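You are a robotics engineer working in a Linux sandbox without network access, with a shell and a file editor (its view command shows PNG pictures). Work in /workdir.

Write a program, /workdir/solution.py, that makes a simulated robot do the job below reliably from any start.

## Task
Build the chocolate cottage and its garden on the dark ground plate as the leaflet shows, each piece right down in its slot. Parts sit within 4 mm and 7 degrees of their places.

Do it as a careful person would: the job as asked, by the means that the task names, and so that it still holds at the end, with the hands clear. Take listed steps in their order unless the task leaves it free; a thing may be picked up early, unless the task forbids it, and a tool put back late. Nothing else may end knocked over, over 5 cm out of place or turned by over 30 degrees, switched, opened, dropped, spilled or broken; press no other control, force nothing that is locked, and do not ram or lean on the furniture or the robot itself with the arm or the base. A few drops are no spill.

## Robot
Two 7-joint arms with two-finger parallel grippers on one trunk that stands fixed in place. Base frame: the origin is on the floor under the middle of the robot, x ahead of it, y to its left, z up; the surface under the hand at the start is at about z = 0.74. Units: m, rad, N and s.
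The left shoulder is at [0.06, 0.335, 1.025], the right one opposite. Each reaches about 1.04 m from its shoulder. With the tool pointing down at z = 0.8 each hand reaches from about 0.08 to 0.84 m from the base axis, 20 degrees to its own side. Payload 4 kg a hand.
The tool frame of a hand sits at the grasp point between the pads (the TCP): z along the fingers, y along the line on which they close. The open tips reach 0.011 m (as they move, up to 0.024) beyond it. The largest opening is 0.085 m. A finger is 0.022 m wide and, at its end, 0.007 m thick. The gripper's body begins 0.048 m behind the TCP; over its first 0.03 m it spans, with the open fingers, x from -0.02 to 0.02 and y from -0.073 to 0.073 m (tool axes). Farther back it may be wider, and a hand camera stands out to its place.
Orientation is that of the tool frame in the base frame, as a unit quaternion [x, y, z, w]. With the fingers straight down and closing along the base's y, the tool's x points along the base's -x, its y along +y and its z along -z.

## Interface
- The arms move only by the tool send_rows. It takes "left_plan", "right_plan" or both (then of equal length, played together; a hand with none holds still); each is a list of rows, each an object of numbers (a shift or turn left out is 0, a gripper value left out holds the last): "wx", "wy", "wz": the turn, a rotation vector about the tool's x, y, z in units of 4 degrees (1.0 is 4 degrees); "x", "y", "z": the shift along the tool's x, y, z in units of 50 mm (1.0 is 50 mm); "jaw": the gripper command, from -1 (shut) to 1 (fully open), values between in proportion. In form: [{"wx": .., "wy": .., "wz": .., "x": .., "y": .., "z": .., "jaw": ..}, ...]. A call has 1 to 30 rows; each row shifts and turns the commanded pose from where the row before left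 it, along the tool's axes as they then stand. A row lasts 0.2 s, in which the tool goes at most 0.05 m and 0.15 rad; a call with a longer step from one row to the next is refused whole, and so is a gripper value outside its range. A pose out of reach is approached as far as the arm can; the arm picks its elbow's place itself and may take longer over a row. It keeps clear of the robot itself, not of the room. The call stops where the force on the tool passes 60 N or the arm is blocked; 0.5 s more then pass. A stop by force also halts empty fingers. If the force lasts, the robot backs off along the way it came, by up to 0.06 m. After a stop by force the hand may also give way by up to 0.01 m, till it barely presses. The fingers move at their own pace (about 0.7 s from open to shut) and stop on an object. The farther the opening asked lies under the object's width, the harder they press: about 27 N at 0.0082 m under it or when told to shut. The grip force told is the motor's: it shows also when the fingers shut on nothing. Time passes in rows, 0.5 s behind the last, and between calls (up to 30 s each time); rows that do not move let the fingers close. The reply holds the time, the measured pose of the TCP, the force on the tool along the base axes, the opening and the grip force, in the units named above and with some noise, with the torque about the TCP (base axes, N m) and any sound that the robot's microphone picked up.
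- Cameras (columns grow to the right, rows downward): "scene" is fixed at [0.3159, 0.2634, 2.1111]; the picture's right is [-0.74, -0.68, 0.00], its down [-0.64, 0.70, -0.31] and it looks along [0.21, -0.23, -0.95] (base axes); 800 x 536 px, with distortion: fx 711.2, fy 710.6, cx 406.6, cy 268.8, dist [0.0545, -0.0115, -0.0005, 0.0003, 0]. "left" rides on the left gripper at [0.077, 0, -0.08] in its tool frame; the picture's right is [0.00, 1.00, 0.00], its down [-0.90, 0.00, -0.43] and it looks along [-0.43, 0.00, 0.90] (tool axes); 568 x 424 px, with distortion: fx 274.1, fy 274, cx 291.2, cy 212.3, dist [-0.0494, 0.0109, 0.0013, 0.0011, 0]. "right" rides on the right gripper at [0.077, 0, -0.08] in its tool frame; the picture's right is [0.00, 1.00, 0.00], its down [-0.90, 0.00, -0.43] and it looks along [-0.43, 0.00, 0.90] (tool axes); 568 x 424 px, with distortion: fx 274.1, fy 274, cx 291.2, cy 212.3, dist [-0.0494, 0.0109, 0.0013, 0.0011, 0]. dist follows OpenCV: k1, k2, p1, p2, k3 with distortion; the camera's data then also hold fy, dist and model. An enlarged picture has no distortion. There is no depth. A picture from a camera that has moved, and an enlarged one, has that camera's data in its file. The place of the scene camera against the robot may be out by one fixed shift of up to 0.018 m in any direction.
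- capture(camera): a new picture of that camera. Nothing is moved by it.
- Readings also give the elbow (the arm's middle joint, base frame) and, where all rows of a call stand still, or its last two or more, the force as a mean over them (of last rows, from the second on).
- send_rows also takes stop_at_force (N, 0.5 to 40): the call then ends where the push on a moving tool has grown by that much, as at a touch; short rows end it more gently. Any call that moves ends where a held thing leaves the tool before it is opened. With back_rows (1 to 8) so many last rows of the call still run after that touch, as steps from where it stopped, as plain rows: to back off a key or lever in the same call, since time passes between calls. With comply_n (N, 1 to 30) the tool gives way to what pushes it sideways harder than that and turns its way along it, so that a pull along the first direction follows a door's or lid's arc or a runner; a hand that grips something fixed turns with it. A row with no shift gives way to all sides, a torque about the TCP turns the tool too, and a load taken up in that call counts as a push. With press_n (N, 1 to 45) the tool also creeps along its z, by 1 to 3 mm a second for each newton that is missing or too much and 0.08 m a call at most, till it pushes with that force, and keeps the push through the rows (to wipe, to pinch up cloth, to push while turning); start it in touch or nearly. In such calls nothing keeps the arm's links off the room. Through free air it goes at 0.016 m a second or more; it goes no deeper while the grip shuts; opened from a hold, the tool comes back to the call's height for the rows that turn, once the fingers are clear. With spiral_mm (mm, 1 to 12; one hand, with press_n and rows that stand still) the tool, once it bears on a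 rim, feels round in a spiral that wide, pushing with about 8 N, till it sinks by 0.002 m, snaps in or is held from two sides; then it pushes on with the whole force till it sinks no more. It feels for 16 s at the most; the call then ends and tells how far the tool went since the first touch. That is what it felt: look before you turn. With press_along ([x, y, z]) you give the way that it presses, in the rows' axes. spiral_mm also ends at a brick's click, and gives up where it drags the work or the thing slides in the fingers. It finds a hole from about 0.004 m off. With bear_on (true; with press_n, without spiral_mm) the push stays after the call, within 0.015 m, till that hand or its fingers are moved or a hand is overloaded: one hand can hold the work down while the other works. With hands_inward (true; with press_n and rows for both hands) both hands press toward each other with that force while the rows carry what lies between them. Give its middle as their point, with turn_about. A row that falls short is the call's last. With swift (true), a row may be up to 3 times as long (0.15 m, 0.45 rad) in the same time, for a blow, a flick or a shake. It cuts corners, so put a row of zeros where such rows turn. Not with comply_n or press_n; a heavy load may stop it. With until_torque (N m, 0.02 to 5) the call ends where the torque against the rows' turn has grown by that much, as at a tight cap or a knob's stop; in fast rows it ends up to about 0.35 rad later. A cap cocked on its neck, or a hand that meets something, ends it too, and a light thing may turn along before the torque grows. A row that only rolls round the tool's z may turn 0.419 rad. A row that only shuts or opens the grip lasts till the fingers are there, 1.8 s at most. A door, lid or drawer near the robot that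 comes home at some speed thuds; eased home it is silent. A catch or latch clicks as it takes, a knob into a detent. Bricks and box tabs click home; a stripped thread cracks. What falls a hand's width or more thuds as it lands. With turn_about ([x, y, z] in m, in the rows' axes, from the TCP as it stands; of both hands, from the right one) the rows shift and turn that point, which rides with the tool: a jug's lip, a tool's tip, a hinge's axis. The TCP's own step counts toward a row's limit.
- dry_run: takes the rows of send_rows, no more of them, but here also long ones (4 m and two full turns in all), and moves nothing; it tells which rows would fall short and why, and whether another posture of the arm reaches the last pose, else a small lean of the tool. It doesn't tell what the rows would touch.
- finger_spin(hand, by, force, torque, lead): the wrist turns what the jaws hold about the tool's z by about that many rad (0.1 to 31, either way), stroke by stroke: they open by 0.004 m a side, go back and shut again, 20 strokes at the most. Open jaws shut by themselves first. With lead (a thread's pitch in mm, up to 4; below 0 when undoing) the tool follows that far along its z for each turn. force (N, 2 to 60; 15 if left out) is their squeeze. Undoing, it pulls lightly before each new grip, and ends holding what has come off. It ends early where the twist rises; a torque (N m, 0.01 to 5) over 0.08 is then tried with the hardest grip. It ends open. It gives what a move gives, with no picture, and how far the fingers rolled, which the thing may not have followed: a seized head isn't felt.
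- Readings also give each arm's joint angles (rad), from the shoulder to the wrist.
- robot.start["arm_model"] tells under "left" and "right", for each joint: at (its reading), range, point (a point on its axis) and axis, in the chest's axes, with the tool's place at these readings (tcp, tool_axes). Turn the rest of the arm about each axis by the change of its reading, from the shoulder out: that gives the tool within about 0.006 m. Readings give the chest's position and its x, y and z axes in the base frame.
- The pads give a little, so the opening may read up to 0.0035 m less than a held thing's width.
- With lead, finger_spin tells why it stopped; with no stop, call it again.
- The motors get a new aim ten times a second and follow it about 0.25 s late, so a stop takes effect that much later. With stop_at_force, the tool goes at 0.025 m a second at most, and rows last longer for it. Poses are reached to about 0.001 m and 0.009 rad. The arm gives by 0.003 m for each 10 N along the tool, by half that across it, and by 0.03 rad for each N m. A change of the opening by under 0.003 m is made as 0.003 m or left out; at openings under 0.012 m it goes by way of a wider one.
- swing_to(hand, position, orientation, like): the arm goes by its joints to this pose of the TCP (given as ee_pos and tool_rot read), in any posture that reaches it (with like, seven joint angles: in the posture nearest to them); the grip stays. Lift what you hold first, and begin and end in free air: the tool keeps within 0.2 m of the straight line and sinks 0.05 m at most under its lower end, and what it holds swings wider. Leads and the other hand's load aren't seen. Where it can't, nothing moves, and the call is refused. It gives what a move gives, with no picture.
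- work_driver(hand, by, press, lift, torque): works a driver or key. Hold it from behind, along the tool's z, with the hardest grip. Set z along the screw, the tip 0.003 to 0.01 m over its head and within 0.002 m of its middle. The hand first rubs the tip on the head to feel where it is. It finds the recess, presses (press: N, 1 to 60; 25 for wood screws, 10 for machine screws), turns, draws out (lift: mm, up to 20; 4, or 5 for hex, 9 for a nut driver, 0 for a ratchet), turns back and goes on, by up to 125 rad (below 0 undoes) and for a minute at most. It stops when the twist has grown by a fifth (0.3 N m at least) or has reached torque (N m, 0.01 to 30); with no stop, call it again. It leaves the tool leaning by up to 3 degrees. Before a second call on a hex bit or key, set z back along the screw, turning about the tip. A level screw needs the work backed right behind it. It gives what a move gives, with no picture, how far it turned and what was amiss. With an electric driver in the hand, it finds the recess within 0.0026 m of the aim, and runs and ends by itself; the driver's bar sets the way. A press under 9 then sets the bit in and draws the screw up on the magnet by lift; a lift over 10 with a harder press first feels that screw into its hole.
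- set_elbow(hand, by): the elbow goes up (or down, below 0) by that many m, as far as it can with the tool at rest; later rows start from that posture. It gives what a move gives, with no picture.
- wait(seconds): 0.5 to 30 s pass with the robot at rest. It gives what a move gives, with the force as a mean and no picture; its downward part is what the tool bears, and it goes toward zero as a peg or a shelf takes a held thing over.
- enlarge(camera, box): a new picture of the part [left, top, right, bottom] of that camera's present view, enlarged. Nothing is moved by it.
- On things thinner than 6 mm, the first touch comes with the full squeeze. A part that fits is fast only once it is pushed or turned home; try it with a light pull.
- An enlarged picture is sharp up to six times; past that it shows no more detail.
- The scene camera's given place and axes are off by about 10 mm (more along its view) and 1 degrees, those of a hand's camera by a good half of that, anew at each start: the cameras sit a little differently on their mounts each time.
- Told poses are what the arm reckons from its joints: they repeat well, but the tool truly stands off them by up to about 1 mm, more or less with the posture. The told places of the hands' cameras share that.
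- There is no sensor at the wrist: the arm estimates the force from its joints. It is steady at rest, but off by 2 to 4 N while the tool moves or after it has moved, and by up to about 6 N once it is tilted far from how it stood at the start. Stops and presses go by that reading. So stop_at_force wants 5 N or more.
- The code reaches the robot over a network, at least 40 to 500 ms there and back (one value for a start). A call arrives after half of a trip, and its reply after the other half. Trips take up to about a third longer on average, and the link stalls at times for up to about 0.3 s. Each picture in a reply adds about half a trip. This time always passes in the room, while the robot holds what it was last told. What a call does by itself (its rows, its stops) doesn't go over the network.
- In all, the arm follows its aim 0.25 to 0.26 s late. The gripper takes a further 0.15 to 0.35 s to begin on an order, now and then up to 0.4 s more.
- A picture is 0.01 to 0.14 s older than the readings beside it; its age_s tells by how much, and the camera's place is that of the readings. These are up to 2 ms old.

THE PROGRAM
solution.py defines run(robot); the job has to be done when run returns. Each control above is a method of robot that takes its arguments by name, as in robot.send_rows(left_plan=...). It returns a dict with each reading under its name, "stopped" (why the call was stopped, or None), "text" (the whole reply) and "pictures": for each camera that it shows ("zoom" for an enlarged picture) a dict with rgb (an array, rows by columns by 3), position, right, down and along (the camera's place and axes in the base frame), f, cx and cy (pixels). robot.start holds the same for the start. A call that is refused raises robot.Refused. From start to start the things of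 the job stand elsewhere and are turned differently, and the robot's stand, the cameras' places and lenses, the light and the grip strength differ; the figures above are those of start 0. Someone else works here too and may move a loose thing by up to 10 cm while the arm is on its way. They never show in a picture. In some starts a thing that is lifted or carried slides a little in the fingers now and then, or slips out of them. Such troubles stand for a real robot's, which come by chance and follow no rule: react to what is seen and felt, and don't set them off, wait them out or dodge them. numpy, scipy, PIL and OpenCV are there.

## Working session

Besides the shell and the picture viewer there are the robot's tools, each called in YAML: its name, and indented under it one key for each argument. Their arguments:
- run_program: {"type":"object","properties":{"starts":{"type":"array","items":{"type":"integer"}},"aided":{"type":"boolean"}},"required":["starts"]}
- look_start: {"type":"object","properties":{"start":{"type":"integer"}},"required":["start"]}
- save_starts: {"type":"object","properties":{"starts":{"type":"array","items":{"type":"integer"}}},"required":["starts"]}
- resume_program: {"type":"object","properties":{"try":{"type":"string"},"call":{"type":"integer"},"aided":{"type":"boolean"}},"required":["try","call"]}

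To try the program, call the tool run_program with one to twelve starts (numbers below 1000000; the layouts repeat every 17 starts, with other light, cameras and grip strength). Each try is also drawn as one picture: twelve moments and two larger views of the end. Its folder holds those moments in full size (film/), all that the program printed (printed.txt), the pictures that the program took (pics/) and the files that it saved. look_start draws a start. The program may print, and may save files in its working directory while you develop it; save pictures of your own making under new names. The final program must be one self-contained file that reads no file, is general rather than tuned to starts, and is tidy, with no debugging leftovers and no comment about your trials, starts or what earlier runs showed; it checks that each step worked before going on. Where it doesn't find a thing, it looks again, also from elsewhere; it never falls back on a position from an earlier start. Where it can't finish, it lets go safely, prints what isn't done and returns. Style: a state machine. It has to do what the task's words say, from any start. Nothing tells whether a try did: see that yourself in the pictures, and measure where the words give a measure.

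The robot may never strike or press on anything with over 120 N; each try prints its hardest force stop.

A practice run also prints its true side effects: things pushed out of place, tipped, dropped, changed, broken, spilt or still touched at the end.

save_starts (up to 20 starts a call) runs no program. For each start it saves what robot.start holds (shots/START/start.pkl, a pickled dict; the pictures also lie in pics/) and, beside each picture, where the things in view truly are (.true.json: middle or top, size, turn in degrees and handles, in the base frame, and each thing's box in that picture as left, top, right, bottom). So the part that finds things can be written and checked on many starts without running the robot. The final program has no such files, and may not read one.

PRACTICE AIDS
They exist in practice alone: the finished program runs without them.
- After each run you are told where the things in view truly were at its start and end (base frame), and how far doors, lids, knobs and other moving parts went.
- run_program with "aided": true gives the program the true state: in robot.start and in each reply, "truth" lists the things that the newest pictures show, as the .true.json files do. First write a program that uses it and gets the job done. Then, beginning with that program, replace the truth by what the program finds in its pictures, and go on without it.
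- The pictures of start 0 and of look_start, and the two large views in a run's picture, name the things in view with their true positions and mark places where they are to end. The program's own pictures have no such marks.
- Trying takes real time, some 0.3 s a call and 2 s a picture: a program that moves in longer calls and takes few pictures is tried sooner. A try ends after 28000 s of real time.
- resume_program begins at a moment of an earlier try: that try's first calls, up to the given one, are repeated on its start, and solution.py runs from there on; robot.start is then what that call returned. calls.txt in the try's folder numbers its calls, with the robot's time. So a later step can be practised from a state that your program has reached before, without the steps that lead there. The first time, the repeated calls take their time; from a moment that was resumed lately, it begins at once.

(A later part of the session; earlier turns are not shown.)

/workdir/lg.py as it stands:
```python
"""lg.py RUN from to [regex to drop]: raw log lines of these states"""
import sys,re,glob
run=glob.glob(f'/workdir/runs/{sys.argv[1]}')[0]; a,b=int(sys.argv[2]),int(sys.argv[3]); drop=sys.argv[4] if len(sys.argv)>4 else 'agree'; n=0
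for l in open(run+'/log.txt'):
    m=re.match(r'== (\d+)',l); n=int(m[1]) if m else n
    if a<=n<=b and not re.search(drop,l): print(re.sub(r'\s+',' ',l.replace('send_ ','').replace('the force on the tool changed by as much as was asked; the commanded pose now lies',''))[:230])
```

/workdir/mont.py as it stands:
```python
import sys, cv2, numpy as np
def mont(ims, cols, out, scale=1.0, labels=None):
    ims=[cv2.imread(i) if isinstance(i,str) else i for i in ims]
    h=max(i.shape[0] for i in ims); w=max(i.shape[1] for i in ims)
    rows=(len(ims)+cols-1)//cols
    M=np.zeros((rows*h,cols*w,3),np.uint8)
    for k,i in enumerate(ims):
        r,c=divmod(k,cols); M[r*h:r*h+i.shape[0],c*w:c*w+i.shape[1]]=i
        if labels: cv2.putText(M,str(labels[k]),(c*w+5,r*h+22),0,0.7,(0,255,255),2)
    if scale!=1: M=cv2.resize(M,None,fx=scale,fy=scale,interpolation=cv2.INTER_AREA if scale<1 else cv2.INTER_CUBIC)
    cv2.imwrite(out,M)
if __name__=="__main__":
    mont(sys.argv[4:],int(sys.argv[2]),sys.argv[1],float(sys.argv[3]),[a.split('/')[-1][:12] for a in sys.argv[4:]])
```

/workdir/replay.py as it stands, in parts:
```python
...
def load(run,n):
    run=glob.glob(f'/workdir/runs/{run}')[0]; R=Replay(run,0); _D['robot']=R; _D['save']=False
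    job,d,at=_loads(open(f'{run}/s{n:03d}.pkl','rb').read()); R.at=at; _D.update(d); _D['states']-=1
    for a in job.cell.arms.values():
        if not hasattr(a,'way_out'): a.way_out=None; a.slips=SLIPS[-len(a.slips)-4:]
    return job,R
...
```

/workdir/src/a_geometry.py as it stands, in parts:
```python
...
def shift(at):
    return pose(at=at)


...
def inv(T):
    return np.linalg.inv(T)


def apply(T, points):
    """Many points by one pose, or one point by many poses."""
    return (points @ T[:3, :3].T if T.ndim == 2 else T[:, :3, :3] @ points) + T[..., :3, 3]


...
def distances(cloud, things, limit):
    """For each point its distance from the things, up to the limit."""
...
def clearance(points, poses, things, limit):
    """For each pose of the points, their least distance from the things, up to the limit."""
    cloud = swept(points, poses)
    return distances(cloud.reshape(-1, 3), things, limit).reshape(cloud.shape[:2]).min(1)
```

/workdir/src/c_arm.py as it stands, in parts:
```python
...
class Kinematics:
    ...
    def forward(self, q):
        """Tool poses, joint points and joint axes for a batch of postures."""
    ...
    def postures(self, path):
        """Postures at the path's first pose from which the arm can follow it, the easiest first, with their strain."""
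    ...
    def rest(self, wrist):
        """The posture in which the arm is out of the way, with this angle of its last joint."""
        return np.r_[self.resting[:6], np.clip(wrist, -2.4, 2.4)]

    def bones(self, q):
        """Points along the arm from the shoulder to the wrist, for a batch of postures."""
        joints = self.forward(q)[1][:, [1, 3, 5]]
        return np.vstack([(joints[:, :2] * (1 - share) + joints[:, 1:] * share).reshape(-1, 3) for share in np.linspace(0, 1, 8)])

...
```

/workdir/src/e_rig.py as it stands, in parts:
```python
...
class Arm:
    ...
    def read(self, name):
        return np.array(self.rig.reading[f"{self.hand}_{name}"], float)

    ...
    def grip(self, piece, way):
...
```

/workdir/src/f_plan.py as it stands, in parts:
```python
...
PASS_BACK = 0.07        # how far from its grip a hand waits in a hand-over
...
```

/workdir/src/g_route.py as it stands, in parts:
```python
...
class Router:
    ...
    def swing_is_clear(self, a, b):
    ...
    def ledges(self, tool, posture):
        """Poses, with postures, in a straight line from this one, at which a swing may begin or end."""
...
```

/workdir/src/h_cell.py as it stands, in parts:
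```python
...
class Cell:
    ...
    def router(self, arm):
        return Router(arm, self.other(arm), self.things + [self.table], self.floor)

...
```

View /workdir/v/m.png

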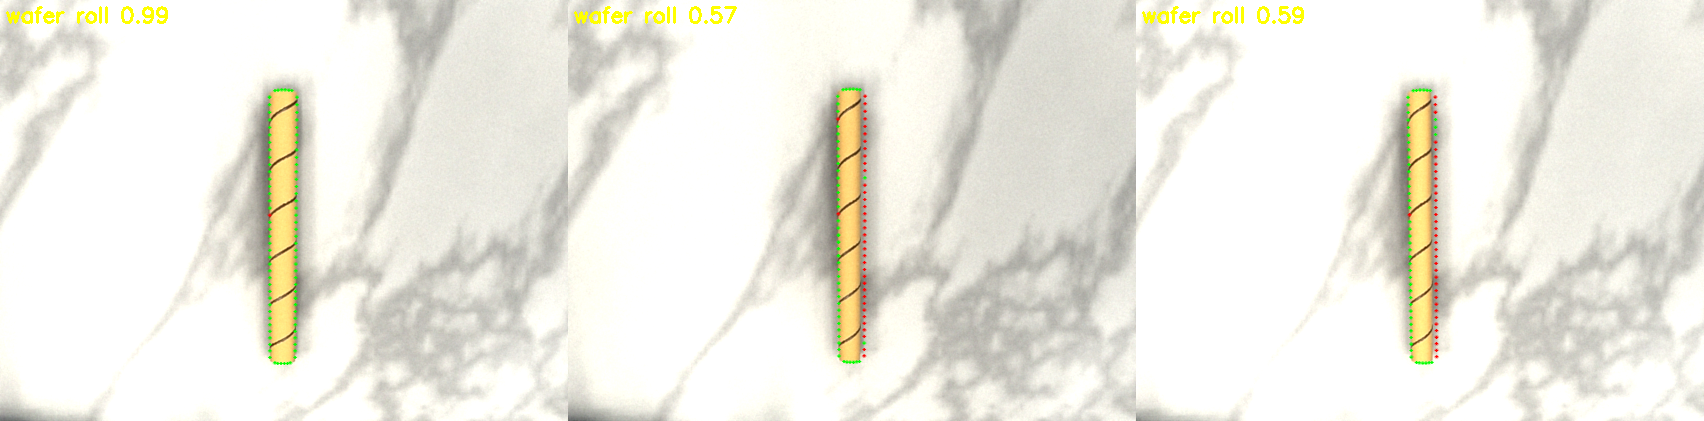

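```bash
cd /workdir; cat exp3.py | head -70; head -70 runs/008_start0/printed.txt | cut -c1-150; grep -h "jaw" runs/014*/log.txt | awk '{for(i=1;i<=NF;i++) if($i=="open") print $(i+1), $(i+2)}' | awk '$1<19 && $1>8.15 || $1<7.4' | sort -n | uniq -c | tr '\n' ';'
```

```text
def run(robot):
    rig=Rig(robot); L,R=Arm(rig,'left'),Arm(rig,'right')
    for arm,name,at,yaw,z,w,dx,ops in ((L,'hat',[0.802,0.167,0.74],0,5.8,0.05,0.005,(38,37,36,35,34)),(L,'top',[0.79,0.294,0.74],0,7,0.035,0,(20,19,18,17,16.3)),(R,'wafer',[0.726,-0.507,0.74],-29,5.5,0.03,0.005,(12,11,10,9))):
        g=shift(at)@turn(Z,yaw)@shift([dx,0,0])@standing(0,0,z)@turn(Y,-20)@DOWN@turn(Z,180)@shift([0,0,-0.0235])
        go2(arm,shift([-0.05,0,0.2])@g); arm.set_jaws(w); arm.glide(g@shift([0,0,-0.03])); arm.glide(g,0.01,stop_at_force=8); say(arm,name+' at')
        for o in ops:
            arm.set_jaws(w-0.008); arm.set_jaws(o/1000); print(name,o,arm.opening,arm.read('gripper_force'),arm.read('force'))
        arm.glide(shift([0,0,0.05])@g); arm.glide(shift([0,0,0.06])@g); keep(arm,name+'held',g[:3,3]+[0,0,0.04],2.5); print(name,arm.opening,arm.read('gripper_force'))
        arm.glide(shift([0,0,0.005])@g); arm.glide(g,0.005); arm.set_jaws(w); arm.glide(shift([-0.05,0,0.2])@g)
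    go2(L,shift([0.45,0.3,1.03])@DOWN)
    rng=np.random.default_rng(1)
    for T in (shift([0.66,-0.08,0.86])@turn(Z,85)@turn(Y,-15)@DOWN@turn(Z,180),shift([0.76,-0.1,0.87])@turn(Y,-35)@DOWN@turn(Z,180)):
        go2(R,shift([0,0,0.1])@T)
        for mode in ('open','open','fb','fb','fb.5','fb.5','slow','slow'):
            R.glide(shift([0,0,0.03])@T); R.glide(shift([0,0,0.012])@T,0.01); aim=shift([0,0,0.012])@T; out=[]
            for k in range(6):
                e=R.tool[:3,3]-T[:3,3]; out.append('(%4.1f %4.1f|%.2f)'%(e[0]*1e3,e[1]*1e3,gap(R.tool,T)[1]/DEG))
                gain={'open':0,'fb':1,'fb.5':.5,'slow':float(k==0)}[mode]
                d=np.array([-gain*e[0],-gain*e[1],-0.003]); v=T[:3,:3].T@d/0.05
                n=3 if mode=='slow' else 1
                R.send([dict(x=v[0]/n,y=v[1]/n,z=v[2]/n)]*n,**(dict(stop_at_force=7) if mode=='slow' else {}))
            print(mode,' '.join(out),rig.reading['stopped'])
left swing [0.   0.01] asked [-0.1   1.   -1.09  0.96  1.07  1.3  -0.74] got [-0.09  0.97 -1.01  0.97  1.    1.25 -0.72]
hat at pos [798.9 167.7 767.8] F [-1.3  0.1  0.6] M [ 0.   -0.06  0.11] open 0.0505 0.0 None t 16.1
hat 38 0.0385 0.0 [-1.2  0.1  0.6]
hat 37 0.0372 0.1 [-1.1  0.   0.6]
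hat 36 0.0367 0.4 [-1.3  0.   0.6]
hat 35 0.036 3.1 [-1.3  0.1  0.6]
hat 34 0.0355 3.9 [-1.3 -0.1  0.8]
hat 0.0355 4.5
left swing [0.   0.01] asked [-0.41  0.96 -1.18  1.15  1.07  1.24 -0.64] got [-0.4   0.93 -1.11  1.16  1.01  1.19 -0.61]
top at pos [782.2 293.5 769.7] F [-0.4  0.   1.3] M [0.19 0.12 0.18] open 0.0352 0.0 None t 45.7
top 20 0.0205 0.0 [-0.3  0.9  0.5]
top 19 0.0192 0.1 [-0.3  1.   0.6]
top 18 0.0185 0.1 [-0.4  0.9  0.6]
top 17 0.0173 0.0 [-0.2  1.   0.6]
top 16.3 0.0168 1.4 [-0.4  1.   0.7]
top 0.0168 1.3
right swing [0.   0.01] asked [-0.76  0.88 -1.15  1.3   1.06  1.21 -0.9 ] got [-0.74  0.84 -1.06  1.3   1.    1.16 -0.87]
wafer at pos [ 724.1 -505.8  767.1] F [-0.1 -0.3  0. ] M [-0.05 -0.01  0.28] open 0.0295 0.0 None t 83.5
wafer 12 0.0115 0.0 [-0.1 -0.1  0. ]
wafer 11 0.0107 0.0 [-0.2 -0.2  0. ]
wafer 10 0.01 1.5 [-0.2 -0.4 -0.2]
wafer 9 0.0092 2.7 [-0.2 -0.2  0. ]
wafer 0.0095 2.9
left swing [0. 0.] asked [-0.8   0.62 -1.47  1.63  0.63  1.46  2.42] got [-0.81  0.62 -1.47  1.63  0.62  1.46  2.42]
right swing [0.   0.01] asked [-0.1   1.09 -1.28  0.9   0.85  1.47  0.73] got [-0.09  1.07 -1.23  0.9   0.8   1.45  0.74]
open ( 0.6 -0.1|0.34) ( 0.7 -0.1|0.45) ( 0.7  0.1|0.37) ( 0.8 -0.2|0.37) ( 0.8  0.0|0.37) ( 0.8  0.0|0.37) None
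open (-0.1  0.2|0.34) ( 0.0  0.7|0.34) ( 0.0  0.6|0.34) ( 0.1  0.5|0.34) ( 0.2  0.8|0.34) ( 0.4  0.4|0.34) None
fb ( 0.4  0.4|0.28) ( 0.0  0.6|0.37) ( 0.0 -0.8|0.37) ( 0.1 -0.6|0.37) (-0.8  0.4|0.37) ( 0.2  0.6|0.37) None
fb ( 0.8 -0.8|0.35) (-0.1 -0.1|0.35) ( 0.0  0.2|0.35) ( 0.0  0.2|0.35) ( 0.2  0.2|0.35) (-0.2 -0.5|0.30) None
fb.5 ( 0.8 -0.6|0.22) ( 0.5 -0.3|0.34) ( 0.7  0.0|0.34) (-0.4 -0.2|0.34) (-0.1  0.2|0.34) ( 0.2  0.2|0.34) None
fb.5 ( 1.4 -0.2|0.51) ( 0.3 -0.4|0.41) ( 0.4 -0.1|0.41) (-0.1  0.4|0.41) ( 0.2  0.2|0.41) (-0.2 -0.4|0.41) None
slow ( 0.4 -0.4|0.37) (-0.2  0.7|0.37) ( 0.0  0.8|0.36) ( 0.1  0.5|0.37) ( 0.2  0.7|0.37) ( 0.2  0.9|0.37) None
slow ( 0.1 -0.2|0.15) ( 0.5  0.1|0.15) ( 0.5 -0.7|0.15) ( 0.5 -0.7|0.15) ( 0.5 -0.5|0.15) ( 0.5 -1.0|0.15) None
right swing [0. 0.] asked [-0.01  0.92 -0.95  1.2   1.27  1.01 -1.09] got [ 0.01  0.89 -0.88  1.21  1.21  0.97 -1.08]
open ( 0.9 -0.4|0.18) ( 0.7 -0.1|0.25) ( 0.8  0.3|0.18) ( 1.8 -0.8|0.18) ( 0.8  0.2|0.18) ( 0.9 -0.7|0.18) None
open ( 0.0  0.9|0.14) ( 0.4  0.6|0.12) ( 0.1  0.7|0.12) ( 0.5  0.6|0.16) ( 0.4  0.5|0.12) ( 0.4  0.5|0.14) None
fb (-0.1  0.3|0.23) ( 0.3  0.0|0.23) ( 0.1  0.6|0.23) (-0.1 -0.3|0.26) (-0.2  0.5|0.26) ( 0.8 -0.7|0.26) None
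fb ( 0.6  0.8|0.27) ( 0.0 -1.2|0.27) (-0.1  0.7|0.27) (-0.4  0.0|0.27) (-0.1  0.4|0.27) ( 0.3  0.1|0.27) None
fb.5 ( 0.5  1.0|0.36) ( 0.3 -0.7|0.36) (-0.6  0.4|0.36) ( 0.0  0.3|0.36) ( 0.9 -0.2|0.36) (-0.2  0.7|0.36) None
fb.5 ( 0.2  0.6|0.25) ( 0.4  0.7|0.25) ( 0.0  0.0|0.25) (-0.1  0.1|0.18) ( 0.2  0.3|0.18) (-0.4 -0.7|0.18) None
slow ( 0.0  0.0|0.43) (-0.2  0.1|0.38) ( 0.0 -0.1|0.43) ( 0.0  0.1|0.43) (-0.7 -0.4|0.43) (-0.5 -0.5|0.43) None
slow ( 0.2  0.8|0.47) ( 0.1 -0.9|0.47) ( 0.3 -0.5|0.47) ( 0.2 -0.3|0.37) (-0.2 -0.3|0.47) ( 0.0 -0.3|0.47) None
      1 7.1 9.2;      1 7.3 35.7;      1 8.2 26.9;      1 8.2 27.5;      1 8.2 27.8;      1 8.2 28.1;      1 8.2 39.8;      1 8.2 39.9;      1 8.2 40.1;      1 8.2 40.2;      1 8.2 8.2;      1 9.2 1.7;      1 9.2 2.0;      1 9.2 2.3;      1 9.2 4.1;      4 14.7 0.0;      3 14.7 0.1;      1 14.7 0.2;      2 14.9 0.1;      1 14.9 0.2;      4 15.0 0.1;      2 15.0 0.2;      1 15.2 0.0;      4 15.2 0.1;      2 15.3 0.1;      1 16.3 10.9;      1 16.3 11.1;
```

```bash
cd /workdir; for s in 17 34; do grep -E "^(hat|top|wafer) [0-9]" runs/008_start$s/printed.txt | cut -d'[' -f1 | tr '\n' ';'; echo; done; grep -h "jaw" runs/014_start4/log.txt | tail -20 | cut -c1-120; python3 - <<'E'
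import pickle
r=pickle.load(open('/workdir/runs/014_start1/replies.pkl','rb'))
for c,x in r:
    if not isinstance(x,str) and 'right_opening' in x and 0.005<x['right_opening']<0.0095 and x['time_s']>740: print(x['text'][:900]); print()
E
grep -n "jaw" runs/014_start1/calls.txt | tail -8 | cut -c1-200
```

```text
hat 38 0.0385 0.0 ;hat 37 0.0371 0.0 ;hat 36 0.0364 0.3 ;hat 35 0.0357 3.6 ;hat 34 0.0353 6.4 ;hat 0.0353 6.9;top 20 0.0196 0.1 ;top 19 0.0189 0.1 ;top 18 0.0175 0.0 ;top 17 0.0171 1.1 ;top 16.3 0.0168 2.1 ;top 0.0168 2.3;wafer 12 0.0115 0.0 ;wafer 11 0.0109 0.4 ;wafer 10 0.0101 0.9 ;wafer 9 0.0077 8.9 ;wafer 0.0077 8.4;
hat 38 0.0384 0.0 ;hat 37 0.0372 0.1 ;hat 36 0.0364 0.4 ;hat 35 0.036 2.5 ;hat 34 0.0356 4.0 ;hat 0.0356 4.2;top 20 0.0204 0.1 ;top 19 0.0192 0.0 ;top 18 0.0184 0.2 ;top 17 0.0172 0.0 ;top 16.3 0.0168 2.0 ;top 0.0168 1.1;wafer 12 0.012 0.0 ;wafer 11 0.0112 0.1 ;wafer 10 0.0104 0.7 ;wafer 9 0.01 1.3 ;wafer 0.01 1.7;
   683 send_ l n1 jaw [727.3 -95.8 918.1] F [ 1. -1. -0.] open 85.3 0.0 t 1136  
   689 send_ r n1 jaw [ 709.3 -503.9  881.7] F [ 1.  1. -0.] open 22.4 0.1 t 1151  
   694 send_ r n1 jaw [ 719.8 -500.8  768.6] F [ 1.  1. -0.] open 8.2 8.2 t 1159  
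   695 send_ r n1 jaw [ 719.8 -500.9  768.7] F [ 1.  1. -0.] open 22.8 0.0 t 1161  
  SETBACK the jaws closed to 8.2 mm on the wafer roll
   698 send_ r n1 jaw [ 719.  -501.1  838.9] F [ 0.  1. -2.] open 85.3 0.0 t 1168  
   704 send_ r n1 jaw [ 708.3 -503.6  881.9] F [-0.  0.  1.] open 23.1 0.0 t 1175  
   709 send_ r n1 jaw [ 719.1 -501.   769. ] F [ 0.  0. -1.] open 9.2 1.7 t 1184  
   710 send_ r n1 jaw [ 719.1 -501.   769. ] F [ 0.  0. -1.] open 22.8 0.0 t 1185  
  SETBACK the jaws closed to 9.2 mm on the wafer roll
   713 send_ r n1 jaw [ 718.7 -501.9  838.3] F [ 0.  1. -0.] open 85.3 0.1 t 1191  
   716 send_ r n1 jaw [ 708.  -504.1  881.9] F [ 0.  1. -0.] open 22.8 0.0 t 1194  
   719 send_ r n1 jaw [ 719.  -501.   769.1] F [ 1. -0.  1.] open 9.2 2.3 t 1201  
   720 send_ r n1 jaw [ 719.  -501.   769.1] F [ 1. -0.  1.] open 22.8 0.0 t 1202  
  SETBACK the jaws closed to 9.2 mm on the wafer roll
   723 send_ r n1 jaw [ 718.7 -500.4  837.7] F [1. 0. 0.] open 85.3 0.1 t 1208  
   728 send_ r n1 jaw [ 708.  -505.4  882.7] F [-0.  1. -0.] open 23.1 0.0 t 1214  
   732 send_ r n1 jaw [ 718.8 -500.6  768.2] F [ 0.  0. -1.] open 9.2 2.0 t 1222  
   733 send_ r n1 jaw [ 718.9 -500.6  768.4] F [ 0.  0. -1.] open 23.1 0.0 t 1223  
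  SETBACK the jaws closed to 9.2 mm on the wafer roll
time_s: 759.3
left_ee_pos: [0.7663, -0.077, 0.9175]
left_tool_rot: [0.883, -0.275, 0.362, 0.113]
left_force: [0.2, -0.7, -0.2]
left_mean force: [0.34, -0.75, 0.06]
left_moment: [0.12, -0.03, 0.18]
left_opening: 0.0853
left_gripper_force: 0.2
left_joint angles: [0.101, 1.077, -0.932, 1.178, 1.339, 0.583, -0.716]
left_elbow: [0.427, 0.301, 1.2291]
right_ee_pos: [0.7454, -0.4819, 0.7682]
right_tool_rot: [0.991, 0.004, 0.131, 0.0]
right_force: [1.2, -0.7, 1.8]
right_mean force: [1.21, -0.69, 1.83]
right_moment: [-0.03, 0.06, 0.08]
right_opening: 0.0092
right_gripper_force: 4.1
right_joint angles: [-0.293, 1.038, -0.099, 1.119, 0.03, 0.731, 0.243]
right_elbow: [0.405, -0.4398, 1.239]
right joints allow a turn about the tool's z of: [3.84, -3.316]
chest position: [-0.0002, 0.0002, 1.0248]
chest axes: [[1.0, 0.0, 0.0], [0.0, 1.0, 0.0], [0.0, 0.0, 1.0]]

time_s: 778.8
left_ee_pos: [0.7663, -0.077, 0.9175]
left_tool_rot: [0.884, -0.274, 0.363, 0.112]
left_force: [0.6, -0.5, -0.2]
left_mean force: [0.57, -0.53, -0.19]
left_moment: [0.08, 0.07, 0.09]
left_opening: 0.0853
left_gripper_force: 0.1
left_joint angles: [0.101, 1.075, -0.932, 1.178, 1.339, 0.583, -0.716]
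left_elbow: [0.427, 0.301, 1.2291]
right_ee_pos: [0.7461, -0.4815, 0.769]
right_tool_rot: [0.992, 0.0, 0.129, 0.003]
right_force: [0.2, -0.5, 1.5]
right_mean force: [0.8, -0.33, 1.16]
right_moment: [-0.06, -0.2, -0.2]
right_opening: 0.0071
right_gripper_force: 9.2
right_joint angles: [-0.283, 1.038, -0.086, 1.112, 0.026, 0.74, 0.23]
right_elbow: [0.406, -0.436, 1.2391]
right joints allow a turn about the tool's z of: [3.84, -3.316]
chest position: [-0.0002, 0.0002, 1.0248]
chest axes: [[1.0, 0.0, 0.0], [0.0, 1.0, 0.0], [0.0, 0.0, 1.0]]
```

```bash
cd /workdir; cat > /tmp/t9.py <<'E'
import sys; A=sys.argv[1:]; sys.argv=['x']
exec(open('/workdir/replay.py').read().split("if __name__")[0])
for run,n in (('014_start0',71),('014_start2',75),('014_start3',72),('014_start5',73),('014_start1',65),('014_start4',141)):
    job,R=load(run,n); cell,p=job.cell,job.plan; m=p.meeting; g,t=p.picker,p.placer
    print('#',run,job.state, 'part',m.part[:3,3], 'x',m.part[:3,0],'z',m.part[:3,2])
    for arm,T,q in ((g,m.part@inv(p.piece.local),m.postures[g.hand][-1]),(t,m.part@p.place.grip,m.postures[t.hand][0])):
        print('  ',arm.hand,T[:3,3],'z',T[:3,2],'x',T[:3,0],q,'elbow',arm.model.forward(q)[1][0,3])
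    goal=m.part@p.place.grip@shift(-PASS_BACK*Z); q=m.postures[t.hand][0]; r=cell.router(t)
    print('   bones',distances(t.model.bones(q),r.other,0.1).min(),'hand',clearance(r.outline,[goal],r.other,0.05), 'floor',apply(goal,r.outline)[:,2].min()-r.floor)
    L=r.ledges(goal,q); print('   ledges',[( (T[:3,3]-goal[:3,3]), round(clearance(r.outline,[T],r.other,0.05)[0],3),r.swing_is_clear(t.model.rest(qq[6]),qq)) for T,qq in L])
E
python3 /tmp/t9.py
```

```text
# 014_start0 State.HAND_OVER part [ 0.57 -0.01  0.93] x [ 0.87 -0.    0.5 ] z [-0.48  0.26  0.84]
   right [ 0.56 -0.02  0.95] z [ 0.43  0.5  -0.75] x [-0.25  0.87  0.43] [-0.41  0.97 -1.45  1.91  1.56  0.71  0.03] elbow [ 0.37 -0.48  1.27]
   left [0.56 0.02 0.95] z [ 0.43 -0.5  -0.75] x [ 0.25  0.87 -0.43] [-0.56  0.92 -1.63  1.96 -1.74 -0.78  0.13] elbow [0.33 0.52 1.29]
   bones 0.1 hand [0.03] floor 0.08374022954740634
   ledges [(array([0., 0., 0.]), np.float64(0.029), np.False_), (array([-0.04,  0.03,  0.  ]), np.float64(0.05), np.False_), (array([-0.04,  0.03,  0.05]), np.float64(0.05), np.False_), (array([-0.11,  0.07,  0.02]), np.float64(0.05), np.False_), (array([-0.09,  0.06,  0.11]), np.float64(0.05), np.False_)]
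# 014_start2 State.HAND_OVER part [0.58 0.01 0.92] x [0.87 0.   0.5 ] z [-0.43  0.5   0.75]
   right [ 0.56 -0.02  0.96] z [ 0.43  0.5  -0.75] x [-0.25  0.87  0.43] [-0.42  0.96 -1.47  1.91  1.54  0.72  0.03] elbow [ 0.37 -0.48  1.27]
   left [0.56 0.02 0.94] z [ 0.43 -0.5  -0.75] x [ 0.25  0.87 -0.43] [-0.56  0.92 -1.61  1.96 -1.73 -0.77  0.13] elbow [0.34 0.52 1.28]
   bones 0.1 hand [0.03] floor 0.07785374143329693
   ledges [(array([0., 0., 0.]), np.float64(0.03), np.False_), (array([-0.04,  0.03,  0.  ]), np.float64(0.05), np.False_), (array([-0.04,  0.03,  0.05]), np.float64(0.05), np.False_), (array([-0.11,  0.07,  0.02]), np.float64(0.05), np.False_), (array([-0.1 ,  0.06,  0.11]), np.float64(0.05), np.False_)]
# 014_start3 State.HAND_OVER part [0.57 0.01 0.93] x [0.87 0.   0.5 ] z [-0.46 -0.38  0.8 ]
   right [ 0.57 -0.02  0.94] z [ 0.4   0.61 -0.69] x [-0.3   0.79  0.53] [-0.47  1.04 -1.42  1.92  1.61  0.54  0.08] elbow [ 0.38 -0.5   1.24]
   left [0.55 0.02 0.96] z [ 0.4  -0.61 -0.69] x [ 0.3   0.79 -0.53] [-0.66  0.99 -1.66  1.99 -1.77 -0.66  0.24] elbow [0.33 0.55 1.26]
   bones 0.1 hand [0.03] floor 0.08996749969469331
   ledges [(array([0., 0., 0.]), np.float64(0.032), np.False_), (array([-0.04,  0.03,  0.  ]), np.float64(0.047), np.False_), (array([-0.04,  0.03,  0.05]), np.float64(0.05), np.False_), (array([-0.11,  0.07,  0.02]), np.float64(0.05), np.False_), (array([-0.1 ,  0.06,  0.11]), np.float64(0.05), np.False_)]
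# 014_start5 State.HAND_OVER part [0.57 0.03 0.93] x [ 0.87 -0.    0.5 ] z [-0.46 -0.38  0.8 ]
   right [ 0.57 -0.03  0.94] z [ 0.4   0.61 -0.69] x [ 0.3  -0.79 -0.53] [-0.5   1.05 -1.41  1.94 -1.54 -0.53  0.1 ] elbow [ 0.37 -0.51  1.24]
   left [0.55 0.03 0.96] z [ 0.4  -0.61 -0.69] x [-0.3  -0.79  0.53] [-0.7   1.   -1.7   1.99  1.35  0.69  0.27] elbow [0.32 0.57 1.26]
   bones 0.1 hand [0.05] floor 0.09423274160247275
   ledges [(array([0., 0., 0.]), np.float64(0.05), np.True_), (array([-0.04,  0.02,  0.  ]), np.float64(0.05), np.True_), (array([-0.04,  0.02,  0.05]), np.float64(0.05), np.True_), (array([-0.11,  0.06,  0.02]), np.float64(0.05), np.True_), (array([-0.1 ,  0.05,  0.11]), np.float64(0.05), np.True_)]
# 014_start1 State.HAND_OVER part [0.58 0.01 0.92] x [0.87 0.   0.5 ] z [-0.48  0.26  0.84]
   right [ 0.56 -0.04  0.96] z [ 0.43  0.5  -0.75] x [-0.25  0.87  0.43] [-0.47  0.98 -1.49  1.93  1.54  0.72  0.07] elbow [ 0.36 -0.5   1.26]
   left [0.56 0.04 0.94] z [ 0.43 -0.5  -0.75] x [-0.25 -0.87  0.43] [-0.62  0.94 -1.65  1.97  1.39  0.78  0.18] elbow [0.33 0.54 1.28]
   bones 0.1 hand [0.05] floor 0.07932933116254393
   ledges [(array([0., 0., 0.]), np.float64(0.05), np.True_), (array([-0.04,  0.02,  0.  ]), np.float64(0.05), np.True_), (array([-0.04,  0.02,  0.05]), np.float64(0.05), np.True_), (array([-0.11,  0.06,  0.02]), np.float64(0.05), np.True_), (array([-0.1 ,  0.05,  0.11]), np.float64(0.05), np.True_)]
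# 014_start4 State.HAND_OVER part [0.57 0.02 0.93] x [0.87 0.   0.5 ] z [-0.46 -0.38  0.8 ]
   right [ 0.57 -0.03  0.94] z [ 0.4   0.61 -0.69] x [-0.3   0.79  0.53] [-0.49  1.05 -1.43  1.93  1.6   0.54  0.1 ] elbow [ 0.37 -0.51  1.24]
   left [0.55 0.03 0.96] z [ 0.4  -0.61 -0.69] x [-0.3  -0.79  0.53] [-0.68  1.   -1.69  1.99  1.36  0.68  0.26] elbow [0.32 0.56 1.26]
   bones 0.1 hand [0.05] floor 0.09158482253843103
   ledges [(array([0., 0., 0.]), np.float64(0.05), np.True_), (array([-0.04,  0.02,  0.  ]), np.float64(0.05), np.True_), (array([-0.04,  0.02,  0.05]), np.float64(0.05), np.True_), (array([-0.11,  0.06,  0.02]), np.float64(0.05), np.True_), (array([-0.1 ,  0.05,  0.11]), np.float64(0.05), np.True_)]
```

```bash
cd /workdir; python3 lg.py 014_start4 42 46 'agree ground|XXX' | cut -c1-170 | head -32; python3 lg.py 014_start4 67 72 'agree' | cut -c1-170;  python3 lg.py 014_start4 117 120 'agree' | cut -c1-170; python3 crop.py 014_start4 67 3 >/dev/null
```

```text
== 42 CARRY [chimney] call 213 t 426 cpu 60 
 214 swing r n0 [ 400.2 -399.5 1020.3] F [0. 0. 1.] open 85.3 0.0 t 429 dq 0.07 
 215 l n3 [679. 208.1 978.8] F [-0. -1. -1.] open 19.7 22.4 t 430 
 216 swing l n0 [720.8 -97.4 977.7] F [ 1. 1. -0.] open 19.7 22.3 t 433 dq 0.10 
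 217 l n1 [721.2 -96.9 963.8] F [ 0. -0. -2.] open 19.7 22.4 t 434 
 218 swing r n0 [ 623.1 -192.1 941.4] F [-1. 2. 1.] open 85.3 0.0 t 438 dq 0.03 
 agree chimney 0.77 n91 pic76 
 agree chimney 0.54 n69 pic76 
 agree chimney 0.50 n64 pic76 
 agree chimney 0.74 n53 pic76 
 agree chimney 0.78 n92 pic76 
 agree chimney 0.35 n179 pic76 
 agree chimney 0.22 n161 pic76 
 agree chimney 0.77 n91 pic76 
 MEASURE h 117.8 stray 2.18 off [ -0.66 2.05 117.83 0.27 0.11 -0.13] inhand [-1.34 0.19 -1.69 -0.1 0.06 0.14] plate [707.36 -17.24 -99.53] 
== 43 ALIGN [chimney] call 220 t 438 cpu 65 
 221 l n1 [721.1 -98.1 963. ] F [-1. -1. -2.] open 19.7 22.5 t 443 
 222 l n27 [721.2 -99.1 856.5] F [0. 0. 0.] open 19.7 22.5 t 449 
 agree chimney 0.64 n47 pic78 
 agree chimney 0.55 n42 pic78 
 agree chimney 0.51 n47 pic78 
 agree chimney 0.46 n48 pic78 
 agree chimney 0.44 n48 pic78 
 agree chimney 0.49 n39 pic78 
 agree chimney 0.17 n133 pic78 
 agree chimney 0.51 n45 pic78 
 agree chimney 0.62 n48 pic78 
 MEASURE h 11.5 stray 0.43 off [-0.14 -0.36 11.48 -0.03 -0.23 -0.17] inhand [-1.31 0.12 -1.7 -0.08 0.06 0.18] plate [707.6 -17.11 -99.54] 
== 44 INSERT [chimney] call 224 t 449 cpu 68 
 225 l n7 [721.9 -99. 846.4] F [-0. 1. 4.] open 19.7 22.5 t 455 
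 agree chimney 0.65 n40 pic80 
 agree chimney 0.62 n45 pic80 
== 67 CARRY [chimney] call 346 t 647 cpu 189 
 347 l n1 [722.8 -97.6 961.2] F [ 0. 2. -1.] open 19.7 22.4 t 648 
 MEASURE h 116.6 stray 2.81 off [ -2.47 -1.12 116.7 -1.53 2.22 -0.43] inhand [ 0.45 0.11 -0.73 -1.7 -2.34 -0.64] plate [707.34 -17.35 -99.54] 
== 68 ALIGN [chimney] call 349 t 648 cpu 192 
 350 l n1 [721. -99.1 962. ] F [ 0. 1. -2.] open 19.7 21.9 t 652 
 351 l n27 [721.1 -98.8 855.2] F [-0. -0. 1.] open 19.7 21.8 t 658 
 MEASURE h 11.2 stray 0.22 off [-0.21 -0. 11.24 -0.04 -0.18 0.04] inhand [ 0.5 0.1 -0.75 -1.7 -2.27 -0.64] plate [707.48 -17.32 -99.55] 
== 69 INSERT [chimney] call 353 t 658 cpu 194 
 354 l n7 [720.5 -99.4 854.9] F [-0. 0. 2.] open 19.7 22.3 t 662 STOP stopped in row 6 (left hand): on the row's line, as far along as th 
 MEASURE h 11.0 stray 0.90 off [-0.54 -0.68 10.95 0.16 -0.17 0.12] inhand [ 0.67 0.27 -1.02 -1.52 -2.27 -0.56] plate [707.44 -17.38 -99.6 ] 
== 70 ALIGN [chimney] call 356 t 662 cpu 195 
 357 l n1 [720.8 -97.7 854.9] F [ 1. -0. 2.] open 19.7 22.0 t 665 
 MEASURE h 10.9 stray 1.26 off [-0.56 1.1 10.89 0.2 -0.19 0.13] inhand [ 0.71 0.27 -0.97 -1.49 -2.21 -0.55] plate [707.54 -17.42 -99.58] 
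 360 l n1 [721.5 -98.7 855.4] F [ 0. -1. 1.] open 19.7 22.0 t 667 
 MEASURE h 11.5 stray 0.24 off [-0.18 -0.13 11.47 -0.1 0.03 0.08] inhand [ 0.71 0.26 -1. -1.45 -2.14 -0.51] plate [707.57 -17.41 -99.57] 
== 71 INSERT [chimney] call 362 t 667 cpu 197 
 363 l n7 [721.5 -99. 854.9] F [ 0. -0. 2.] open 19.7 22.1 t 670 STOP stopped in row 5 (left hand): on the row's line, as far along as th 
 MEASURE h 11.0 stray 0.32 off [ 0.01 -0.3 11. -0.05 0.02 0.12] inhand [ 0.72 0.23 -0.97 -1.44 -2.12 -0.51] plate [707.62 -17.41 -99.58] 
== 72 ALIGN [chimney] call 365 t 670 cpu 199 
== 117 CARRY [chimney] call 528 t 859 cpu 290 
 529 l n1 [724.4 -96.8 962.5] F [-1. -0. -1.] open 19.7 22.4 t 860 
 MEASURE h 117.3 stray 5.60 off [ 4.67 2.99 117.35 0.49 -1.52 -0.25] inhand [-0.02 -0.14 0.22 0.44 1.25 0.25] plate [707.94 -17.3 -99.44] 
== 118 ALIGN [chimney] call 531 t 860 cpu 293 
 532 l n1 [721.8 -99.4 962.4] F [ 1. -0. -2.] open 19.7 21.9 t 865 
 533 l n27 [722.4 -98.9 855.7] F [ 1. -1. -1.] open 19.7 22.2 t 871 
 534 l n1 [721.9 -98.5 856.8] F [ 0. -0. -2.] open 19.7 21.8 t 872 
 MEASURE h 11.6 stray 0.46 off [-0. -0.4 11.64 -0.32 -0.08 -0.31] inhand [-0.03 -0.15 0.24 0.48 1.24 0.28] plate [707.85 -17.21 -99.45] 
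== 119 INSERT [chimney] call 536 t 872 cpu 296 
 537 l n7 [722.3 -98.8 846. ] F [-2. -0. 3.] open 19.7 22.0 t 877 
 MEASURE h 1.2 stray 0.49 off [ 0.23 -0.36 1.23 -0.31 -0.05 -0.29] inhand [-0.01 -0.14 0.23 0.46 1.21 0.28] plate [707.83 -17.2 -99.43] 
 540 l n2 [722.4 -98.9 846. ] F [-3. 0. 6.] open 19.7 22.4 t 880 
 MEASURE h 1.2 stray 0.57 off [ 0.25 -0.43 1.17 -0.27 -0.01 -0.3 ] inhand [-0.03 -0.15 0.2 0.46 1.14 0.28] plate [707.85 -17.16 -99.42] 
== 120 RELEASE [chimney] call 542 t 880 cpu 299 
 543 l n1 jaw [722.3 -98.9 845.9] F [-1. -1. 0.] open 26.9 0.0 t 883 
 544 l n4 [722.1 -98.9 861.7] F [ 1. -1. -1.] open 26.9 0.2 t 884 
 545 l n4 [721.8 -99. 961.8] F [ 0. -1. 0.] open 26.9 0.0 t 886 
```

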